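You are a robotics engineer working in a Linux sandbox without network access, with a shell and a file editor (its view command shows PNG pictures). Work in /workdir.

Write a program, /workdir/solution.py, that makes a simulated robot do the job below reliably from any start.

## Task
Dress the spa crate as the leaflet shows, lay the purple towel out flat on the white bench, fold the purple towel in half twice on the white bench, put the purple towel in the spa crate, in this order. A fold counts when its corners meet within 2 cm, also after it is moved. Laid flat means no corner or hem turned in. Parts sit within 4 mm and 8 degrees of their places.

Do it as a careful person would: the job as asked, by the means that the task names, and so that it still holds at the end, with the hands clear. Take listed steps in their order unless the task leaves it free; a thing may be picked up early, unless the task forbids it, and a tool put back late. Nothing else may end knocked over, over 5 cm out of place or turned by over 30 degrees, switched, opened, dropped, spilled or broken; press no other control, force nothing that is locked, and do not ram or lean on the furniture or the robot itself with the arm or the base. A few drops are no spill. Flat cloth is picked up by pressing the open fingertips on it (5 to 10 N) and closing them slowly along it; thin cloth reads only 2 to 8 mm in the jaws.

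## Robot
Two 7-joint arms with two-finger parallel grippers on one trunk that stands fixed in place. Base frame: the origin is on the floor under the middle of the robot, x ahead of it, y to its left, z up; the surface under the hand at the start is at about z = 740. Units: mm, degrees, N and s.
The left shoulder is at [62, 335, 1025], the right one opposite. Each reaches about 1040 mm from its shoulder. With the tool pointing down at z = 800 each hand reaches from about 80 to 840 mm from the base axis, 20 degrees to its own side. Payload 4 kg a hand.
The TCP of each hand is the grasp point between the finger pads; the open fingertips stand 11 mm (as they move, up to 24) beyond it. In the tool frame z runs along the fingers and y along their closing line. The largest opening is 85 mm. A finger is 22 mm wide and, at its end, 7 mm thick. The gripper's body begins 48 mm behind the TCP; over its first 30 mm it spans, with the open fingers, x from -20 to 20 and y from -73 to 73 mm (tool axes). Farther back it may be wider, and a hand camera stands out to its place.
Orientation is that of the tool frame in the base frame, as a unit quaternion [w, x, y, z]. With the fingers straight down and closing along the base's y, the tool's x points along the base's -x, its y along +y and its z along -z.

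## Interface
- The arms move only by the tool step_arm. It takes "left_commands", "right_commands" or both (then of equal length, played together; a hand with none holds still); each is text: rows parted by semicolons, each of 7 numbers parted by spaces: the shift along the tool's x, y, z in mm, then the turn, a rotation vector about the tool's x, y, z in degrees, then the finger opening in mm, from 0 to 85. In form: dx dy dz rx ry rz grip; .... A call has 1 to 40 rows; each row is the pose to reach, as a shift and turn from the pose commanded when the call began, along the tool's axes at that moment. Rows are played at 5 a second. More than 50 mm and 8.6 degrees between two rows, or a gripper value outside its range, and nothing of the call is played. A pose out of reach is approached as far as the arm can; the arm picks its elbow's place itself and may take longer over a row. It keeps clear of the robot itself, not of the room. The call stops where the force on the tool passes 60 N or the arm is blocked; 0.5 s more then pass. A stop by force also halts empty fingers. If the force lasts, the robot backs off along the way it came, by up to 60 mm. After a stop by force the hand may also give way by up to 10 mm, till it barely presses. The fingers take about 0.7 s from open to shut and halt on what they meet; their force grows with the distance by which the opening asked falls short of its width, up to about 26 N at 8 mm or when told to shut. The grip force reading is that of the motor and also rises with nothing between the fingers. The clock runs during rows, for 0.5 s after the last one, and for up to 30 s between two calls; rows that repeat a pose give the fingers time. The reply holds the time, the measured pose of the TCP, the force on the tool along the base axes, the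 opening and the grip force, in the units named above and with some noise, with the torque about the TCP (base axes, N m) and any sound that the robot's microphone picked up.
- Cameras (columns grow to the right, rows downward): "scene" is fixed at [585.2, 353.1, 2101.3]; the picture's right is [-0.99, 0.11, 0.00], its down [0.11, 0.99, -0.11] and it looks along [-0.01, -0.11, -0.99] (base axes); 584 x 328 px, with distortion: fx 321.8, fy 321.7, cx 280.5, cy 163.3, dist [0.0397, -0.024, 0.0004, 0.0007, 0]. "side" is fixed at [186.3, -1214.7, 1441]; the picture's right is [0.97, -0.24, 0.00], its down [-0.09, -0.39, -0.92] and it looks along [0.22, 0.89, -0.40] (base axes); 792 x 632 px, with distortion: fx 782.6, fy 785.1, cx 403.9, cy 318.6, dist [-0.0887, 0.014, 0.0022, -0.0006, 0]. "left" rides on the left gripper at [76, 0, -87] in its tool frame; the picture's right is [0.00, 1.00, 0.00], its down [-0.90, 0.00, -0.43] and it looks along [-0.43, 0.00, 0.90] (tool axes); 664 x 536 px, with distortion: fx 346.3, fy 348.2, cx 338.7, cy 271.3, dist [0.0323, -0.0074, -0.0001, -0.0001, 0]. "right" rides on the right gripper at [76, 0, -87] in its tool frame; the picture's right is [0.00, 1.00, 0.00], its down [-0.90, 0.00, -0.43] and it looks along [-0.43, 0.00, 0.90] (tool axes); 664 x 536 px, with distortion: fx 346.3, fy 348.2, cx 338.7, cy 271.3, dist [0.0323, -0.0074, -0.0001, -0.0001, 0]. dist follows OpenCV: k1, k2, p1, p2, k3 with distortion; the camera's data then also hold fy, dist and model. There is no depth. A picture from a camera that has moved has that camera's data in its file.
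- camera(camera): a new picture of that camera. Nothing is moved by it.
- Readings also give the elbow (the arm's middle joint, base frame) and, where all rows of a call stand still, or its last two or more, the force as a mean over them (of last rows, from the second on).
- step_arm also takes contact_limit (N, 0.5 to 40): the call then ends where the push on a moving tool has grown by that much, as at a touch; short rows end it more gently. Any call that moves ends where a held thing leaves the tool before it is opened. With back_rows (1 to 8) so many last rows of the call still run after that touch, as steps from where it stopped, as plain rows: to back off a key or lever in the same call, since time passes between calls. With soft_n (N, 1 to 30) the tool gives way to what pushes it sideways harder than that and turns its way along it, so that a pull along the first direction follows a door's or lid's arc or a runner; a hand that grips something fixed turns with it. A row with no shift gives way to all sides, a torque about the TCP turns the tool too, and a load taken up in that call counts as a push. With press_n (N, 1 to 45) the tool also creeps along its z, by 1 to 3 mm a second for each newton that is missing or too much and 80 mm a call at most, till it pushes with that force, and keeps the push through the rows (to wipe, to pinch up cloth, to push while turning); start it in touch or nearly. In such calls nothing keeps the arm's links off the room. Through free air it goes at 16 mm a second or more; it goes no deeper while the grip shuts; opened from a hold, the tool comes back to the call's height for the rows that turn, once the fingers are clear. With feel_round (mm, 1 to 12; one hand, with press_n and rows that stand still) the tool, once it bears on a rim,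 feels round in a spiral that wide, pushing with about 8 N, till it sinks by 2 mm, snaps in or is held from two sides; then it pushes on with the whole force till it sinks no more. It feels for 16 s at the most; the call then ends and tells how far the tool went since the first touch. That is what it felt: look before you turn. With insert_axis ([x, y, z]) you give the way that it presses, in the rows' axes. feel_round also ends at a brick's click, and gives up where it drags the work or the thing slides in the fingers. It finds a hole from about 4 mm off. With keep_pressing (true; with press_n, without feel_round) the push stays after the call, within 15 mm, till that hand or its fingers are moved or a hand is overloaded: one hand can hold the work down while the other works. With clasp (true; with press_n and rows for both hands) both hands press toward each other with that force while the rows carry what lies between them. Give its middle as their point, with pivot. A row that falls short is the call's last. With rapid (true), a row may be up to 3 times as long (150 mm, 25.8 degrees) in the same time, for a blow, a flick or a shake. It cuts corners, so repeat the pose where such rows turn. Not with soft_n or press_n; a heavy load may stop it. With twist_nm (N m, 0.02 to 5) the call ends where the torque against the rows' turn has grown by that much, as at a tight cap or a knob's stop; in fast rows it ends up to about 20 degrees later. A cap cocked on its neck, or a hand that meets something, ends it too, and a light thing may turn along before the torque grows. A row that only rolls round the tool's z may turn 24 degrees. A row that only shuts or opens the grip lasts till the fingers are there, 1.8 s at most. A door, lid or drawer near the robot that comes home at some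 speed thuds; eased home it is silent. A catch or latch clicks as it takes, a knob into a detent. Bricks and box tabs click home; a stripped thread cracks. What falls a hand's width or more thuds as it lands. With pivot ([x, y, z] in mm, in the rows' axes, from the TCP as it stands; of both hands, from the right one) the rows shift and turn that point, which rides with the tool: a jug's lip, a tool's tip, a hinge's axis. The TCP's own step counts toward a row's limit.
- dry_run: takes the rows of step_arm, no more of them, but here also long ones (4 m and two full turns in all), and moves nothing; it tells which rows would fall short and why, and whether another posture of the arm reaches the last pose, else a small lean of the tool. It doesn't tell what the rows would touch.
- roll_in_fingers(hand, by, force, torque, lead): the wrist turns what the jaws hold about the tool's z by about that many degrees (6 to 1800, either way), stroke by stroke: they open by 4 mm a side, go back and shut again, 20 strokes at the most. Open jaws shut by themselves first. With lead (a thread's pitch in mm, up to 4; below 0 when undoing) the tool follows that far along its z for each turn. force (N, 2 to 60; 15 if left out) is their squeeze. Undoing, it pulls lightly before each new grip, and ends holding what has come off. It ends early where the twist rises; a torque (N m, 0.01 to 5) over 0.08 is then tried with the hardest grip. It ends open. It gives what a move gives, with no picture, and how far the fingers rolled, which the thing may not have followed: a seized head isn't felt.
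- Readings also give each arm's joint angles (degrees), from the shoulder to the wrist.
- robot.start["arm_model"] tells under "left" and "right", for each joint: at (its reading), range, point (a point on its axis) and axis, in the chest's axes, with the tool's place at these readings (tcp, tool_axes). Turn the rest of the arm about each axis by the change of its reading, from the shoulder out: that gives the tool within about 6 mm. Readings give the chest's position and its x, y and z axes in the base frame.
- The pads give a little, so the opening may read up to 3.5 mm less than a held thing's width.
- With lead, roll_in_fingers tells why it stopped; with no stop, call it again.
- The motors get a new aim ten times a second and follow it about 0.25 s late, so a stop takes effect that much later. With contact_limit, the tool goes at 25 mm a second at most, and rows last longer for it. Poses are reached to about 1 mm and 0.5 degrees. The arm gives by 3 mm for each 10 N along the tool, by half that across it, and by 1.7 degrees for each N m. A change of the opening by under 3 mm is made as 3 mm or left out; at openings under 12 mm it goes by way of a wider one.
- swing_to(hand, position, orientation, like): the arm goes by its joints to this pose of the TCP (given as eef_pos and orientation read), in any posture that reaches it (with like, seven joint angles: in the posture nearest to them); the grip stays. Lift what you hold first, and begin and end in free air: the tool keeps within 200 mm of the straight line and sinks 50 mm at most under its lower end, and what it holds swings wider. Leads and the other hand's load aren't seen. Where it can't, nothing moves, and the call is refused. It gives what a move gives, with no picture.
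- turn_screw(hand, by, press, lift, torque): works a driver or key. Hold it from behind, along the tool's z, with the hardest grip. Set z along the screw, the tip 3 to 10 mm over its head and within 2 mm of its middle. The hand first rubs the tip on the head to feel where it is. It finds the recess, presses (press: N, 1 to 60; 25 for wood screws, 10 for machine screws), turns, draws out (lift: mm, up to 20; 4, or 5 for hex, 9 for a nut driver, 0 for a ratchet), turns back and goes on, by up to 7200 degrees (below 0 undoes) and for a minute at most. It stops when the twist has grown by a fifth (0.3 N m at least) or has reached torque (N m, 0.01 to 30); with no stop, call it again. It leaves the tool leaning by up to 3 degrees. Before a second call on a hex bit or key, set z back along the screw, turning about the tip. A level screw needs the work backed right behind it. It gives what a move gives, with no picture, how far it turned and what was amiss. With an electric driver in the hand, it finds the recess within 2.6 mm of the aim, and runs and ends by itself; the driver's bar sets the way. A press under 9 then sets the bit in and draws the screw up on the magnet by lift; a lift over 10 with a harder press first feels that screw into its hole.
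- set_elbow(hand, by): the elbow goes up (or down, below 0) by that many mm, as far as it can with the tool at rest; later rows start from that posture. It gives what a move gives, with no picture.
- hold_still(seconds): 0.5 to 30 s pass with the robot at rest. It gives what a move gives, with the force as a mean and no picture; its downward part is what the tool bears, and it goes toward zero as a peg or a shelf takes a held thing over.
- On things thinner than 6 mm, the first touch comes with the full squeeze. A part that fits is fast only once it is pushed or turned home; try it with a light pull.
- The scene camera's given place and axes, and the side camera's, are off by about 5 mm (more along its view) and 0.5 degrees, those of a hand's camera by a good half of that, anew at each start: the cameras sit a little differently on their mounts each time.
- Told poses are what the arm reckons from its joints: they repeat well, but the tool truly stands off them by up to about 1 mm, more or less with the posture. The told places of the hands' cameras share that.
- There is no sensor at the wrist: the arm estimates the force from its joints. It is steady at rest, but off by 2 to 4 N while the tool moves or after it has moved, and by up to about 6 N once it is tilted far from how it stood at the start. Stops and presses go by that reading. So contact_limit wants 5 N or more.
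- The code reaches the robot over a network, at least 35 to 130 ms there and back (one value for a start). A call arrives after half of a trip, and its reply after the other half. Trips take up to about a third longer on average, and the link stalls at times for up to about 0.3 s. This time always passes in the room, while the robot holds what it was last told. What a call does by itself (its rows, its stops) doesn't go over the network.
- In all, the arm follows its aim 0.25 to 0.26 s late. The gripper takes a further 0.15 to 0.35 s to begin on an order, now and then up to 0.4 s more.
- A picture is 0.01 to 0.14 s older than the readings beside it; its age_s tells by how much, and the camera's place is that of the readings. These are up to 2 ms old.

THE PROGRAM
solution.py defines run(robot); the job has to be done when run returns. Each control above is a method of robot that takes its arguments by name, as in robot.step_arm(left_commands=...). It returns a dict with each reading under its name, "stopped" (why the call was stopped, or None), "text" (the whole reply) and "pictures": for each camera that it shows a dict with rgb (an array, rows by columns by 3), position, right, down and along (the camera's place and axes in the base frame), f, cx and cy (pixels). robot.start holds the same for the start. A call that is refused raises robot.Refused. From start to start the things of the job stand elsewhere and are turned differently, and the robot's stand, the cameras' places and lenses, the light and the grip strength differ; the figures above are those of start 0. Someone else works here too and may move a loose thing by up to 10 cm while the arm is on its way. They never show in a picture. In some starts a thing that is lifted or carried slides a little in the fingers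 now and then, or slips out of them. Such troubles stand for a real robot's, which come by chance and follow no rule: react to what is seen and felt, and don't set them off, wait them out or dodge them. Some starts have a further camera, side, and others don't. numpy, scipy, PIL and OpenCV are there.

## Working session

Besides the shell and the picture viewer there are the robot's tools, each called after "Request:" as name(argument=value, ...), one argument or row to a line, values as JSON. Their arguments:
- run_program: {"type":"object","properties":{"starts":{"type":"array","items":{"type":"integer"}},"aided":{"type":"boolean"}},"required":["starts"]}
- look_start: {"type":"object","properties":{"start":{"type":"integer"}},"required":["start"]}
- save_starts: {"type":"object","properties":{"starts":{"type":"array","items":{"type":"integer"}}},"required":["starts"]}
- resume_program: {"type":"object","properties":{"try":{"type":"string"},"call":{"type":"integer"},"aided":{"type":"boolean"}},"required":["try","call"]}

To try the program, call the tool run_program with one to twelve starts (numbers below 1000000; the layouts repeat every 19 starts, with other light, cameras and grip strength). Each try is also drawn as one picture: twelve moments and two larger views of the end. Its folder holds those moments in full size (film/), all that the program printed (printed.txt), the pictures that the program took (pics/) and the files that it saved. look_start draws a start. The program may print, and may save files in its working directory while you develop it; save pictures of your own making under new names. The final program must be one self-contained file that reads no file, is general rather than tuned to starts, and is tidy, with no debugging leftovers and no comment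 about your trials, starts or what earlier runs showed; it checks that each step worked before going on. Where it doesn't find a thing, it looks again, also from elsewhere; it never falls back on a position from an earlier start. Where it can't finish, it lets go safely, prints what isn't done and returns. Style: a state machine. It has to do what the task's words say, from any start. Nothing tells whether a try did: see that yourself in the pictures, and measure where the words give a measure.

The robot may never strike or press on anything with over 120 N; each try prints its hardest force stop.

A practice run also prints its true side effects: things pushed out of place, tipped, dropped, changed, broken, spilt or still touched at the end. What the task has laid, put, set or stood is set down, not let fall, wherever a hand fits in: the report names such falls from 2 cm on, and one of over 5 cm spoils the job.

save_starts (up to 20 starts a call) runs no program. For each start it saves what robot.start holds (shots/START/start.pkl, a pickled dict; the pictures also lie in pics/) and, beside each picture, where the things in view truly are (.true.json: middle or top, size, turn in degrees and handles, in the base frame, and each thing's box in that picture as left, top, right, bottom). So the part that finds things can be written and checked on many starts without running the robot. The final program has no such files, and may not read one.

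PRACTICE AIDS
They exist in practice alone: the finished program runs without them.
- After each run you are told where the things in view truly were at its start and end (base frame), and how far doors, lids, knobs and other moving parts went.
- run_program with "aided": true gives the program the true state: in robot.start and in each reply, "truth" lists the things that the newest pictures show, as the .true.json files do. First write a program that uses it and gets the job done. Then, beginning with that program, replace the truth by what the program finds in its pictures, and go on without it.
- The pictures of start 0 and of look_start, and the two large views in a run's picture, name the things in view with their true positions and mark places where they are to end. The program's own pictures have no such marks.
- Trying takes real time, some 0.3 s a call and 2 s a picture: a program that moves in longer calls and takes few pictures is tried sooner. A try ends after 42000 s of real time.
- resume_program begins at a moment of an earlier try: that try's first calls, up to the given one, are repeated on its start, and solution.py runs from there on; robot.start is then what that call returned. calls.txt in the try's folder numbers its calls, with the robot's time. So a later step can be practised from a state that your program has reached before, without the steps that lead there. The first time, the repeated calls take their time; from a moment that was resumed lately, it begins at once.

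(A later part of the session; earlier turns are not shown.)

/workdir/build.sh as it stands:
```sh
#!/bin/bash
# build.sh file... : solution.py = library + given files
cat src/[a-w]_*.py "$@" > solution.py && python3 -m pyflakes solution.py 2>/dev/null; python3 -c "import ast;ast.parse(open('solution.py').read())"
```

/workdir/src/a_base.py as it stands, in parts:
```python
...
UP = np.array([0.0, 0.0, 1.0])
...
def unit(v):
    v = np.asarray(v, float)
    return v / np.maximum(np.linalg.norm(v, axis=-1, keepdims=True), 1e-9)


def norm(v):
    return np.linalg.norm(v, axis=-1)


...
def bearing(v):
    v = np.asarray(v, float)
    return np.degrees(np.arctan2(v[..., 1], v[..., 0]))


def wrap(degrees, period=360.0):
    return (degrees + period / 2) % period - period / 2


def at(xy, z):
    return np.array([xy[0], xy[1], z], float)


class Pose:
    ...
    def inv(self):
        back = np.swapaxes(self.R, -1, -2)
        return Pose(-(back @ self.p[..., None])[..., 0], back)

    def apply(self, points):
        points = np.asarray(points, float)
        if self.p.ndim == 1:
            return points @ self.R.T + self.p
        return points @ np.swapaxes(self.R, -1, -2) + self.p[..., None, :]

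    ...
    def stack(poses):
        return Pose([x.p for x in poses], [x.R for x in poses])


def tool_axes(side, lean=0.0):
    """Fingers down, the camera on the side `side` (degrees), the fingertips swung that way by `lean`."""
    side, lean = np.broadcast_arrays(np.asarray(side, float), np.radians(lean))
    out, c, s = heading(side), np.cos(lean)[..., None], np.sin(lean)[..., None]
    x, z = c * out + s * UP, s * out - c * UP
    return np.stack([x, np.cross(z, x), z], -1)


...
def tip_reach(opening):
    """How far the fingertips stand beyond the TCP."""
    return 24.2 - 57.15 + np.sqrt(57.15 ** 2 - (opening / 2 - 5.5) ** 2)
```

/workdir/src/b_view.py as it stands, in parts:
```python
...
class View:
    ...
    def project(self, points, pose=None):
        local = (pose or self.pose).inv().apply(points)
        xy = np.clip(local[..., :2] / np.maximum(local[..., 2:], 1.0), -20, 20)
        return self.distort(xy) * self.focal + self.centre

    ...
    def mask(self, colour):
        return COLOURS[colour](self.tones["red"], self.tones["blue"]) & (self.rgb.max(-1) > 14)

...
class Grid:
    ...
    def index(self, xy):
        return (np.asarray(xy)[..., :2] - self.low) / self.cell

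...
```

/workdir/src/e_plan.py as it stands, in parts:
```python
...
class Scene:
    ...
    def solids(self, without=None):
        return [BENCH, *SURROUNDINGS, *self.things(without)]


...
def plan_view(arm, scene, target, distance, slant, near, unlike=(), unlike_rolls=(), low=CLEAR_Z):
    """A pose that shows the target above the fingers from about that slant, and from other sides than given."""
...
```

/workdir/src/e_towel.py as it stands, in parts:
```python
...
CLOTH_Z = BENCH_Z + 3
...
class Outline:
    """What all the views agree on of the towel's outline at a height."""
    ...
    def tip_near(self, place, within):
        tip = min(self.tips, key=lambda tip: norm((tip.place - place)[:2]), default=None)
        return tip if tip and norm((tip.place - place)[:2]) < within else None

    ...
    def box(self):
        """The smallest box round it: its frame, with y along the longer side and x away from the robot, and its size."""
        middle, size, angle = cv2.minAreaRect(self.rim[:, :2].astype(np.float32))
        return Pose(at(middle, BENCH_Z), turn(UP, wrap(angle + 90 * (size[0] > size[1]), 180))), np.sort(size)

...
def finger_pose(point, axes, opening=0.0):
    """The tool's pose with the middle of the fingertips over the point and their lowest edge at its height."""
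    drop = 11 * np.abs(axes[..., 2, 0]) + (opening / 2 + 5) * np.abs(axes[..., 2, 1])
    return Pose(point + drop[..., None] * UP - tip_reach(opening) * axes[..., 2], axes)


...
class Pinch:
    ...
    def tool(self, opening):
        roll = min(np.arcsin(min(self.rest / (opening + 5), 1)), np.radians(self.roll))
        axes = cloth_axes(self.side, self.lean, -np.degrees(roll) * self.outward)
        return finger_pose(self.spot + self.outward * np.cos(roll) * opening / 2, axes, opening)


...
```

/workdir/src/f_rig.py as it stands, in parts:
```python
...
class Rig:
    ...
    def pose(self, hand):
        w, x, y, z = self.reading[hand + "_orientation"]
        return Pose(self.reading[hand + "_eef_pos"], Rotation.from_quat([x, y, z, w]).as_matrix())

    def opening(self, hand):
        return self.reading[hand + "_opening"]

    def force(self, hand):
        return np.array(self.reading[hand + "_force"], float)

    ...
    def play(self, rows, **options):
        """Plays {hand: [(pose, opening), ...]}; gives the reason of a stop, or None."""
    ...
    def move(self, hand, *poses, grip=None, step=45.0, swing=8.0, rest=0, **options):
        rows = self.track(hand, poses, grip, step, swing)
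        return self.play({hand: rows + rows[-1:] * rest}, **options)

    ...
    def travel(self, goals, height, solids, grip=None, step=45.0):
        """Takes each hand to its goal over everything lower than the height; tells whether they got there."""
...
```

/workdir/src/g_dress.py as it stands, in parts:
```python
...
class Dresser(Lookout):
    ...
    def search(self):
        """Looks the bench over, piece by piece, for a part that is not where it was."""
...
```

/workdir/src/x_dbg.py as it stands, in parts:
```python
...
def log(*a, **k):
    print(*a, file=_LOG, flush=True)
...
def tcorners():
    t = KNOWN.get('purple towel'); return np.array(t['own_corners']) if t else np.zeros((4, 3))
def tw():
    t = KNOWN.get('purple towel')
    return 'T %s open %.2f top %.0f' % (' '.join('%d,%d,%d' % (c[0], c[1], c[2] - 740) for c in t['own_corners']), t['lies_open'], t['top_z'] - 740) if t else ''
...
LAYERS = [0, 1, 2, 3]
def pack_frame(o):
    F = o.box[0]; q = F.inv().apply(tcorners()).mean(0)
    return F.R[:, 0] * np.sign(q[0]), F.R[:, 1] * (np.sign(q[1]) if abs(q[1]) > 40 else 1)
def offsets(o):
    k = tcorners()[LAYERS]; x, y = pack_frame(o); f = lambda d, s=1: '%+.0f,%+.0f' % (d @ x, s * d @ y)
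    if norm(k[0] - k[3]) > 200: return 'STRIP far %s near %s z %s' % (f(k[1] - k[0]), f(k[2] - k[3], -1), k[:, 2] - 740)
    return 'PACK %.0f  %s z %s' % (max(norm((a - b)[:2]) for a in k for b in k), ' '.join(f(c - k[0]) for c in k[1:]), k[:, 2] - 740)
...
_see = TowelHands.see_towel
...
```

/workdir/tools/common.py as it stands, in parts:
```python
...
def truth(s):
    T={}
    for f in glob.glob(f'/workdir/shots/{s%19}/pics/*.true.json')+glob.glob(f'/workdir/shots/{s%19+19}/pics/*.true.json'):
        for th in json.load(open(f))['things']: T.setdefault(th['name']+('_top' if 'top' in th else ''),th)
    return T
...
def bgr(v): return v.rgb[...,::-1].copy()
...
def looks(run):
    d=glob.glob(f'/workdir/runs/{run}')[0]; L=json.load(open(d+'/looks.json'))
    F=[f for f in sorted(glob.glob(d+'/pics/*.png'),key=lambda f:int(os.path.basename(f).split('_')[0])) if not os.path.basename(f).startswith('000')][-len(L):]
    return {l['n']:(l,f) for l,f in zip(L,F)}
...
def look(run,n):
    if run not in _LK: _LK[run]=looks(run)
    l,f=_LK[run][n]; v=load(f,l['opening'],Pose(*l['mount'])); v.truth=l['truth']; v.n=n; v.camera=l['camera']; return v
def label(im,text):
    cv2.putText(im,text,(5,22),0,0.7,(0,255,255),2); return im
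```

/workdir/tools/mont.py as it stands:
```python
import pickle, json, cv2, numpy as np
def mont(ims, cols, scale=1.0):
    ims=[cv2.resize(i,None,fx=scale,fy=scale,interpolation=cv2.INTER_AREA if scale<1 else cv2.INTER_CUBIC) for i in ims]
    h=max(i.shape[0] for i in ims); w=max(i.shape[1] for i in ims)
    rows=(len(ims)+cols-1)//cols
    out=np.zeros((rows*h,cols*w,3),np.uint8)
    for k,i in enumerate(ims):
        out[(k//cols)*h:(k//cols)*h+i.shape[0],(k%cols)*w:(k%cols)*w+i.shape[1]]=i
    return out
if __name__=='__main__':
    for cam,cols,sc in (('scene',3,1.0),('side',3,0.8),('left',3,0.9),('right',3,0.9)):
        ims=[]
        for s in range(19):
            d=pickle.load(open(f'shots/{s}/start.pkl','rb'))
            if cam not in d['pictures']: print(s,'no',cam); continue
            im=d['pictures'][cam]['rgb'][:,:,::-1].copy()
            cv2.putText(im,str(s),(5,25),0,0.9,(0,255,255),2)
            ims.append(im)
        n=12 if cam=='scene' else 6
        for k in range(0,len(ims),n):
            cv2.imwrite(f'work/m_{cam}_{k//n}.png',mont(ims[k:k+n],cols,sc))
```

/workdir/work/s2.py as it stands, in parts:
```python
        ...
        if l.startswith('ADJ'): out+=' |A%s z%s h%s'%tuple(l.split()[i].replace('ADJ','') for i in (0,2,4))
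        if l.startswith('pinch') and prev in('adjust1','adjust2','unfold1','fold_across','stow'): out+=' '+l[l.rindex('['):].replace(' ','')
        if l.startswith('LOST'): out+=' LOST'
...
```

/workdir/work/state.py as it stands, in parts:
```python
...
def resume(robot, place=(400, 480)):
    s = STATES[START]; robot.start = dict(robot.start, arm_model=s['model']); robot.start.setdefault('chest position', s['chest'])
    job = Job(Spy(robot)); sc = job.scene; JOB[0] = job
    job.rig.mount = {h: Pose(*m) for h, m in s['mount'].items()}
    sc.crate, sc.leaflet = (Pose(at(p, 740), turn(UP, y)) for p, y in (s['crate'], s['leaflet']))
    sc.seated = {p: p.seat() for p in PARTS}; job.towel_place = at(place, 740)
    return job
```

View /workdir/work/a.png

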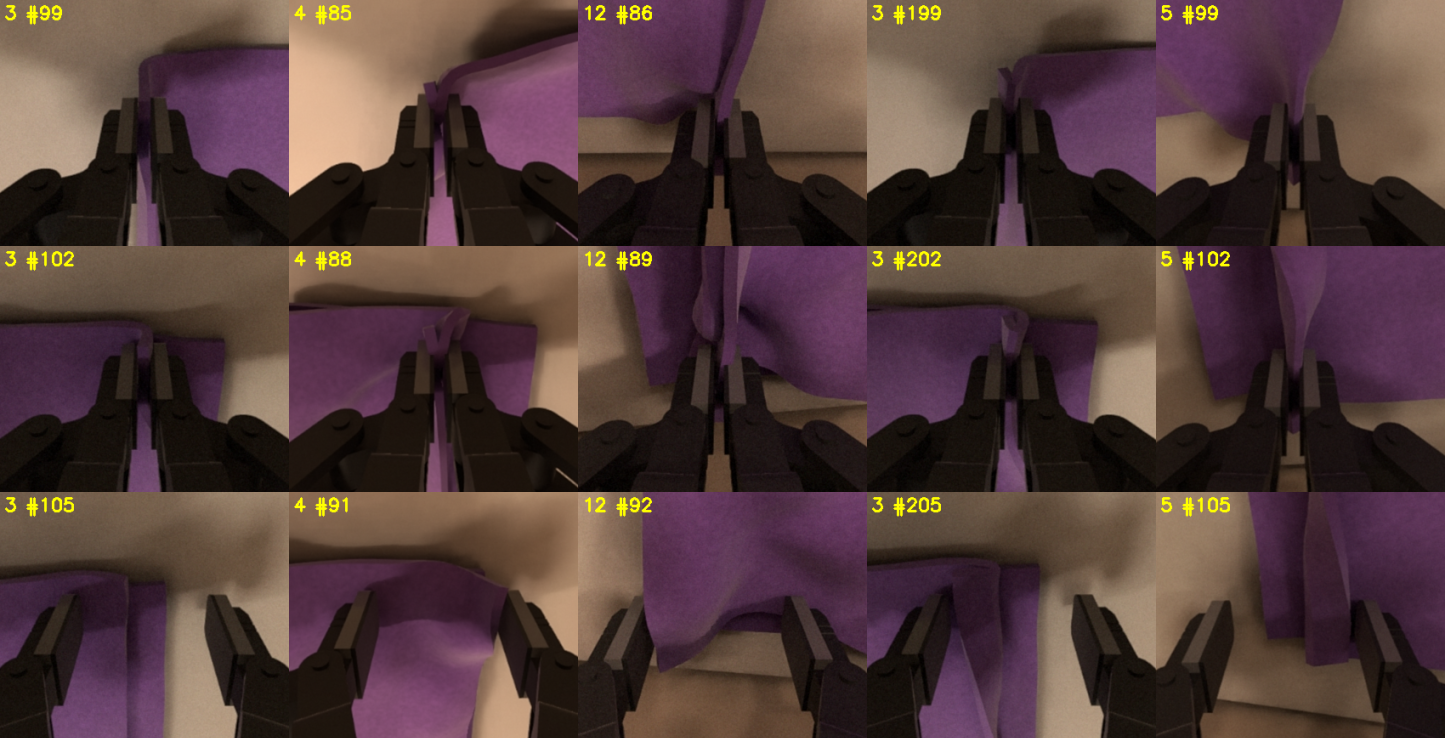

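```bash
cd /workdir; cat > work/s3.py <<'E'
exec(open('/workdir/tools/common.py').read())
import re
R=[]
for s in sys.argv[2:]:
    run='%s_start%s'%(sys.argv[1],s); L=looks(run); prev=''; st={}
    C=lambda n:np.array(L[n][0]['truth']['purple towel']['own_corners'])
    for l in open('/workdir/runs/%s/log.txt'%run):
        l=l.strip(); m=re.match(r'(\w+) #(\d+) t=',l)
        if m: prev=m.group(1); st={}; n0=int(m.group(2))
        if l.startswith('stage') and prev=='fold_lengthwise': st[l.split()[1]]=[int(x) for x in re.findall(r'#(\d+)',l)]
        m=re.search(r'see #(\d+).*STRIP',l)
        if m and len(st)==4:
            k0=C(n0); k9=C(int(m.group(1)))
            for h in (0,1):
                T={n:(lambda v:v.tool.apply(tip_reach(v.opening)*UP))(look(run,st[n][h])) for n in('held','goal')}
                i=norm(k0-T['held'])[:].argmin(); j=np.argsort(norm(k0-k0[i]))[1]; a=unit(at(k0[j]-k0[i],0))
                kh,kg=C(st['held'][h]),C(st['goal'][h])
                r=[(T['held']-k0[i])@a,(kh[j]-k0[j])@a,(kg[j]-k0[j])@a,(k9[j]-k0[j])@a,(k0[j]-T['goal'])@a,(k9[i]-T['goal'])@a,norm(k0[j]-k0[i]),(kh[j]-T['held'])@a]
                R.append(r); print(s,'LR'[h],'bite %.0f far moved %+.0f %+.0f %+.0f  far0-tip %.0f  flap %.0f  side %.0f free %.0f'%tuple(r))
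            st={}
E
python3 work/s3.py 023 1 4 3 5 6 9 11 12 14 17 18 | sort -k2,2 -k13,13n
```

```text
4 L bite 30 far moved +0 -1 -2  far0-tip 42  flap 14  side 273 free 243
3 L bite 32 far moved -3 -3 -3  far0-tip 38  flap 17  side 276 free 241
17 L bite 30 far moved -3 -4 -5  far0-tip 36  flap 18  side 271 free 238
6 L bite 36 far moved -7 -7 -7  far0-tip 36  flap 18  side 275 free 232
9 L bite 33 far moved -5 -5 -6  far0-tip 35  flap 18  side 275 free 237
18 L bite 36 far moved +1 -10 -9  far0-tip 33  flap 29  side 271 free 236
5 L bite 34 far moved +0 -5 -4  far0-tip 32  flap 31  side 272 free 238
9 L bite 36 far moved -3 -3 +0  far0-tip 35  flap 33  side 274 free 235
3 L bite 32 far moved -2 -0 +1  far0-tip 36  flap 34  side 275 free 242
6 L bite 34 far moved -2 +0 +2  far0-tip 36  flap 34  side 276 free 240
12 L bite 36 far moved -5 -2 +0  far0-tip 35  flap 35  side 273 free 232
1 L bite 30 far moved +1 +2 +5  far0-tip 35  flap 36  side 265 free 236
5 L bite 30 far moved +1 +4 +6  far0-tip 32  flap 36  side 257 free 228
11 L bite 32 far moved -10 -4 -3  far0-tip 32  flap 41  side 269 free 227
14 L bite 30 far moved -3 +1 +7  far0-tip 33  flap 45  side 267 free 234
4 L bite 29 far moved +3 +5 +8  far0-tip 41  flap 50  side 266 free 240
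12 L bite 35 far moved -4 +0 +11  far0-tip 33  flap 57  side 270 free 231
12 R bite 32 far moved -2 -4 -9  far0-tip 36  flap 19  side 275 free 241
12 R bite 33 far moved -5 -12 -10  far0-tip 38  flap 19  side 276 free 238
11 R bite 34 far moved -4 -9 -8  far0-tip 32  flap 21  side 272 free 234
6 R bite 34 far moved -10 -10 -6  far0-tip 32  flap 21  side 273 free 229
14 R bite 31 far moved -3 -13 -12  far0-tip 37  flap 22  side 275 free 241
9 R bite 30 far moved -1 -2 -2  far0-tip 34  flap 22  side 270 free 239
6 R bite 37 far moved -3 -15 -13  far0-tip 34  flap 25  side 277 free 238
1 R bite 34 far moved -7 -21 -18  far0-tip 36  flap 26  side 274 free 233
3 R bite 30 far moved -1 -4 -3  far0-tip 34  flap 26  side 272 free 240
9 R bite 34 far moved -1 -1 -0  far0-tip 34  flap 32  side 274 free 239
17 R bite 43 far moved +1 -1 -0  far0-tip 31  flap 34  side 270 free 228
5 R bite 32 far moved -3 -3 -0  far0-tip 37  flap 40  side 271 free 236
3 R bite 35 far moved -5 -5 -5  far0-tip 31  flap 41  side 275 free 235
5 R bite 33 far moved -3 -5 -2  far0-tip 35  flap 44  side 276 free 240
18 R bite 28 far moved -2 -2 +2  far0-tip 33  flap 46  side 270 free 240
4 R bite 41 far moved -7 -7 -7  far0-tip 26  flap 47  side 276 free 228
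4 R bite 38 far moved -8 -7 -5  far0-tip 31  flap 51  side 274 free 228
```

```bash
cd /workdir; cat > work/s4.py <<'E'
exec(open('/workdir/tools/common.py').read())
import re
ims=[]
for s in sys.argv[2:]:
    run='%s_start%s'%(sys.argv[1],s); L=looks(run); prev=''; st={}; N=sorted(L)
    C=lambda n:np.array(L[n][0]['truth']['purple towel']['own_corners'])
    for l in open('/workdir/runs/%s/log.txt'%run):
        l=l.strip(); m=re.match(r'(\w+) #(\d+) t=',l)
        if m: prev=m.group(1); n0=int(m.group(2))
        if l.startswith('stage goal') and prev=='fold_across':
            g=int(re.search(r'#(\d+)',l).group(1)); n=N[N.index(g)-1]; v=look(run,n); k=C(n); kg=C(g)
            low=np.argsort(k[:,2])[:2]; o=Outline([v],CLOTH_Z+6); t=o.tip_near(k[low[0]],80)
            print(s,n,'true',k[low[0]],k[low[1]],'moved',kg[low[0]]-k[low[0]],'tip',t and (t.place-k[low[0]]).round(),t and round(t.angle),t and round(t.blunt))
            im=bgr(v); cv2.circle(im,tuple(v.project(t.place+9*UP).astype(int)),6,(0,255,255),2); ims.append(label(im,s))
cv2.imwrite('work/a.png',mont([ims[i] for i in (1,3,6,8)],4,0.55))
E
python3 work/s4.py 023 1 4 3 5 6 9 11 12 14 17 18
```

```text
1 193 true [539. 646. 748.] [541. 646. 755.] moved [0. 0. 0.] tip [ 2.  3. -8.] 89 0
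4 266 true [554. 557. 743.] [555. 552. 751.] moved [0. 0. 0.] tip [-6. -1. -3.] 80 6
3 281 true [547. 602. 743.] [544. 603. 753.] moved [0. 3. 0.] tip [-2.  5. -3.] 94 4
5 252 true [604. 663. 743.] [605. 665. 749.] moved [ 0. -1.  0.] tip [-2.  6. -3.] 99 2
6 277 true [513. 629. 743.] [526. 618. 753.] moved [0. 0. 0.] tip [11. -5. -3.] 96 2
9 272 true [534. 679. 746.] [543. 671. 763.] moved [ 0. -1.  0.] tip [ 7.  1. -6.] 91 1
11 226 true [636. 655. 743.] [627. 655. 754.] moved [ 0. -1.  0.] tip [ 1. -9. -3.] 135 0
12 273 true [520. 690. 744.] [512. 697. 753.] moved [ 1.  4. -1.] tip [-19.  19.  -4.] 93 6
14 204 true [540. 690. 743.] [526. 693. 753.] moved [0. 2. 0.] tip [ -0. -12.  -3.] 142 0
17 202 true [565. 614. 743.] [562. 617. 754.] moved [0. 2. 0.] tip [-4.  9. -3.] 88 3
18 209 true [486. 672. 743.] [485. 675. 753.] moved [1. 1. 0.] tip [-0.  6. -3.] 95 2
```

View /workdir/work/a.png

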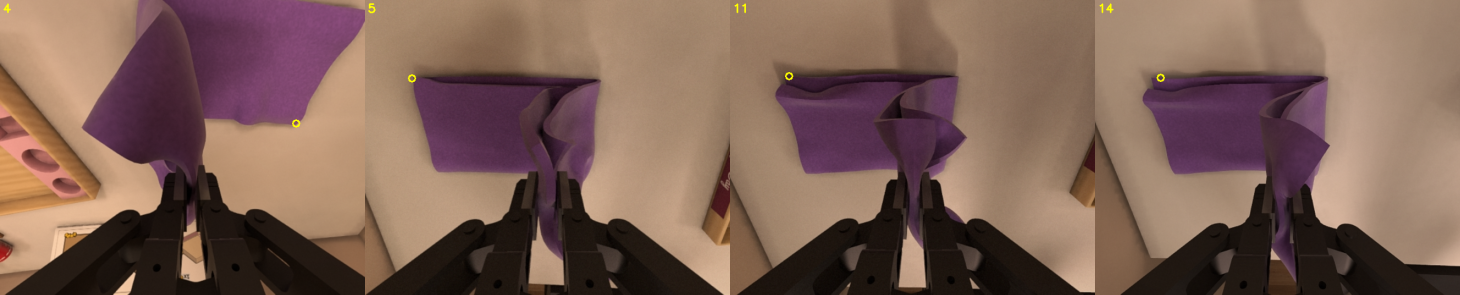

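```bash
cd /workdir; cat > exp.py <<'E'
def run(robot):
    job = resume(robot); rig = job.rig; job.folds = 0
    o = _see(job); k = tcorners(); LAYERS[:] = list(np.argsort(k[:, 2])); log(tw(), offsets(o))
    def trial(across, wide, z, shift):
        nonlocal o
        F, size = o.box; x, y = pack_frame(o); way = (x, y)[across]; spot = at(F.p + shift * y, 740 + z)
        side = min((bearing(way) + 90, bearing(way) - 90), key=lambda s: abs(wrap(s - 20))); axes = tool_axes(side, 0)
        T = lambda w, up=0: finger_pose(spot + up * UP, axes, w)
        rig.travel({'left': T(wide, 80)}, 900, job.scene.solids(), wide)
        rig.play({'left': [(T(wide, u), wide) for u in (55, 37, 23, 13, 6, 1, -1, -1)]}); f = rig.force('left')[2]; d = rig.pose('left') @ T(wide).inv()
        rig.play({'left': [(d @ T(w), w) for w in np.arange(wide - 5, 27, -5)] + [(d @ T(w), 0) for w in (25, 22, 22, 22)]})
        log('trial', across, wide, z, 'f', f, rig.force('left'), 'open', rig.opening('left'))
        rig.move('left', T(22, 30), T(22, 130), step=15, rest=2); v = rig.look('left'); w = rig.look('right'); log('  up', v.n, rig.opening('left'), (tcorners()[LAYERS] - spot) @ np.stack([x, y, UP], 1), tw().split('open')[1])
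        rig.move('left', T(22, 60), step=15); rig.move('left', T(22, 1), step=7); now = rig.opening('left'); log('  down', rig.force('left'))
        rig.play({'left': [(T(w, 1), w) for w in np.arange(now + 4, wide + 4, 5).clip(0, 85)] + [(T(wide, 1 + u), wide) for u in (0, 0, 4, 10, 20, 35, 55, 80, 110)]})
        o = _see(job); log('  =>', CALLS[0], o.box[1], offsets(o), tw().split('open')[1])
    rig.travel({'right': plan_view(rig.arms['right'], job.scene, o.middle + 70 * UP, 380, 55, rig.pose('right'))}, 1000, job.scene.solids(), 85)
    trial(0, 85, 11, 0); trial(1, 85, 11, 0); trial(0, 70, 9, 0)
E
./build.sh src/x_dbg.py work/state.py exp.py
```

```text
(no output)
```

Request:
resume_program(
  try="015_start1",
  call=104,
  aided=true,
)

```text
start 1: the program ran to its end; ended at 367 s after 47 calls; force stops 0; side effects: none; picture: runs/024_start1/film.png
truly, at the start (base frame, mm): spa crate middle [498.0, 94.0, 758.0], turned 95.0 degrees; citrus lotion bottle middle [818.0, -87.0, 795.0], turned 10.0 degrees; bath salts jar middle [661.0, -314.0, 774.0], turned -65.0 degrees; guest soap middle [423.0, -134.0, 779.0], turned 36.0 degrees; red votive candle middle [723.0, -12.0, 765.0], turned 146.0 degrees; yellow clip bow middle [450.0, -218.0, 761.0], turned -7.0 degrees; purple towel middle [600.0, 444.0, 760.0], its own corners [[485.0, 409.0, 745.0], [581.0, 363.0, 746.0], [748.0, 367.0, 748.0], [516.0, 456.0, 783.0]], 28% lying open; white bench top [588.0, 190.0, 740.0], turned -90.0 degrees; spa crate top [496.0, 124.0, 745.0], turned 95.0 degrees; tulle frill middle [339.0, -638.0, 971.0]; tulle frill middle [337.0, -670.0, 975.0]; lilac gift bag back handle middle [545.0, -727.0, 1002.0], turned -91.0 degrees; lilac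 gift bag front handle middle [510.0, -736.0, 997.0], turned -89.0 degrees; fern gift bag back handle middle [317.0, -650.0, 1009.0], turned -90.0 degrees; peony gift bag back handle middle [472.0, -755.0, 1022.0], turned -92.0 degrees; bottle cap middle [442.0, -730.0, 914.0], turned -80.0 degrees
truly, at the end (base frame, mm): spa crate middle [498.0, 94.0, 758.0], turned 95.0 degrees; citrus lotion bottle middle [818.0, -87.0, 795.0], turned 10.0 degrees; bath salts jar middle [661.0, -314.0, 774.0], turned -65.0 degrees; guest soap middle [423.0, -134.0, 779.0], turned 36.0 degrees; red votive candle middle [723.0, -12.0, 765.0], turned 146.0 degrees; yellow clip bow middle [450.0, -218.0, 761.0], turned -7.0 degrees; purple towel middle [449.0, 536.0, 761.0], its own corners [[490.0, 629.0, 744.0], [499.0, 633.0, 747.0], [487.0, 585.0, 743.0], [479.0, 625.0, 743.0]], 21% lying open; white bench top [588.0, 190.0, 740.0], turned -90.0 degrees; spa crate top [496.0, 124.0, 745.0], turned 95.0 degrees; tulle frill middle [339.0, -638.0, 971.0]; fern gift bag back handle middle [317.0, -650.0, 1009.0], turned -90.0 degrees; fern gift bag front handle middle [271.0, -655.0, 1003.0], turned -88.0 degrees; bottle cap middle [294.0, -616.0, 914.0], turned -83.0 degrees; tulle frill middle [337.0, -670.0, 975.0]; fern gift bow middle [253.0, -659.0, 986.0], turned -88.0 degrees; clear cap middle [300.0, -691.0, 934.0], turned -85.0 degrees
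```

```bash
cd /workdir; grep -v "^    crate\|elbow" runs/024_start1/log.txt | cut -c1-200; python3 - <<'E'
exec(open('/workdir/tools/common.py').read())
import re
ns=[int(n) for n in re.findall(r'  up (\d+)',open('runs/024_start1/log.txt').read())]; es=[int(n) for n in re.findall(r'=> (\d+)',open('runs/024_start1/log.txt').read())]
ims=[label(bgr(look('024_start1',n)),str(n)) for a,e in zip(ns,es) for n in (a,a+1,e)]
cv2.imwrite('work/a.png',mont(ims,3,0.55))
E
```

```text
T 509,642,14 517,637,20 516,644,3 498,633,9 open 0.28 top 42 PACK 21  -19,-9 -7,-1 +0,-7 z [ 3.  9. 14. 20.]
trial 0 85 11 f 8.7 [-1.8  0.  12.8] open 20.0
  up 11 19.2 [[36.  87.7 49. ]
 [23.  88.8 82. ]
 [30.3 91.2 81. ]
 [39.1 89.4 92. ]]  0.16 top 173
  down [-1.7 -1.5 16. ]
  => 21 [145.9 209. ] PACK 16  +4,+1 +14,+4 +16,+3 z [ 3. 14. 19. 27.]  0.22 top 51
trial 1 85 11 f 13.3 [ 0.1  2.3 12.5] open 26.9
  up 26 25.3 [[43.9  4.3 46. ]
 [44.5 41.5 70. ]
 [56.4 48.1 78. ]
 [57.6 49.9 89. ]]  0.12 top 171
  down [-1.2 -0.2 18.6]
  => 34 [153.3 170.3] PACK 69  -6,+68 +8,+69 +13,+65 z [ 3.  3.  7. 12.]  0.20 top 58
trial 0 70 9 f 16.7 [-2.4  2.3 16.7] open 25.6
  up 39 22.1 [[ 34.5  43.8  63. ]
 [ 29.4  76.   97. ]
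 [ 38.1  73.6  99. ]
 [ 42.4  75.  107. ]]  0.15 top 171
  down [-0.9  0.  16.8]
  => 47 [151.8 187.3] PACK 49  -1,+41 +11,+43 +21,+45 z [3. 3. 4. 7.]  0.21 top 50
```

View /workdir/work/a.png

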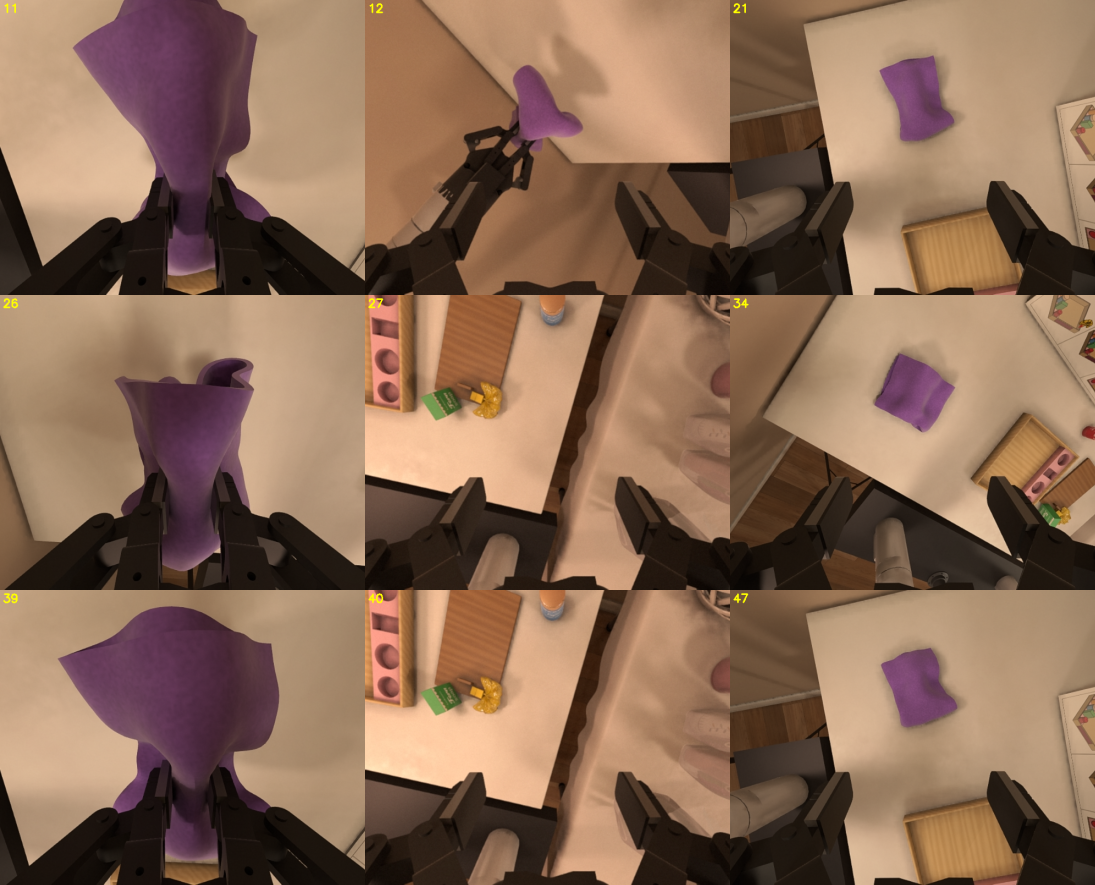

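```bash
cd /workdir; cat > work/cv.py <<'E'
exec(open('/workdir/tools/common.py').read())
import re
def closes(runs):
    out=[]
    for run in runs:
        for l in open('/workdir/runs/%s/log.txt'%run):
            m=re.search(r'see #(\d+).*(STRIP|PACK)(.*) z',l)
            if m: last=m
            if l.strip().startswith('close'): out.append((run,last.group(2),last.group(3),int(last.group(1)),eval(l.split('close')[1])))
    return out
RUNS=['023_start%d'%s for s in (1,4,3,5,6,9,11,12,14,17,18)]
def corners(v): return np.array(v.truth['purple towel']['own_corners'])
def crop(v,p,r=60,k=3,mark=True,gain=1.0):
    c=v.project(p).astype(int); im=cv2.copyMakeBorder(bgr(v),200,200,200,200,0)[c[1]+200-r:c[1]+200+r,c[0]+200-r:c[0]+200+r]
    im=np.clip(im*(150/np.median(bgr(v)[v.mask('purple')][:,0])),0,255).astype(np.uint8); im=cv2.resize(im,None,fx=k,fy=k,interpolation=cv2.INTER_CUBIC)
    if mark:
        K=corners(v)
        for q,col in zip(K[np.argsort(K[:,2])],((0,0,255),(0,255,255),(0,255,0),(255,255,0))): cv2.circle(im,tuple(((v.project(q)-c+r+0.5)*k).astype(int)),2,col,-1)
    return im
if __name__=='__main__':
    P=[c for c in closes(RUNS) if c[1]=='PACK']; print(len(P)); ims=[]
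    for c in [P[i] for i in eval(sys.argv[1])]:
        print(c)
        for n in c[4]:
            v=look(c[0],n); ims.append(crop(v,corners(v).mean(0),40,3))
    cv2.imwrite('work/a.png',mont(ims,6,1.0))
E
python3 work/cv.py "[0,3,8,11,12,15,28,31]"
```

```text
44
('023_start1', 'PACK', ' 30  +3,+0 -7,+15 +2,-13', 203, [205, 207, 209])
('023_start1', 'PACK', ' 15  -1,+7 +2,+8 +12,-1', 271, [273, 275, 277])
('023_start3', 'PACK', ' 22  -3,+1 -11,+18 -7,+6', 291, [293, 295, 297])
('023_start3', 'PACK', ' 25  +11,-6 +10,+4 +24,-7', 360, [362, 364, 366])
('023_start5', 'PACK', ' 21  -1,+3 -8,+17 -21,+4', 262, [264, 266, 268])
('023_start5', 'PACK', ' 22  +7,+8 +16,+15 +0,+1', 332, [334, 336, 338])
('023_start12', 'PACK', ' 17  -1,+9 -5,+17 -9,+3', 283, [285, 287, 289])
('023_start12', 'PACK', ' 39  -16,-35 -22,+3 -8,-8', 354, [356, 358, 360])
```

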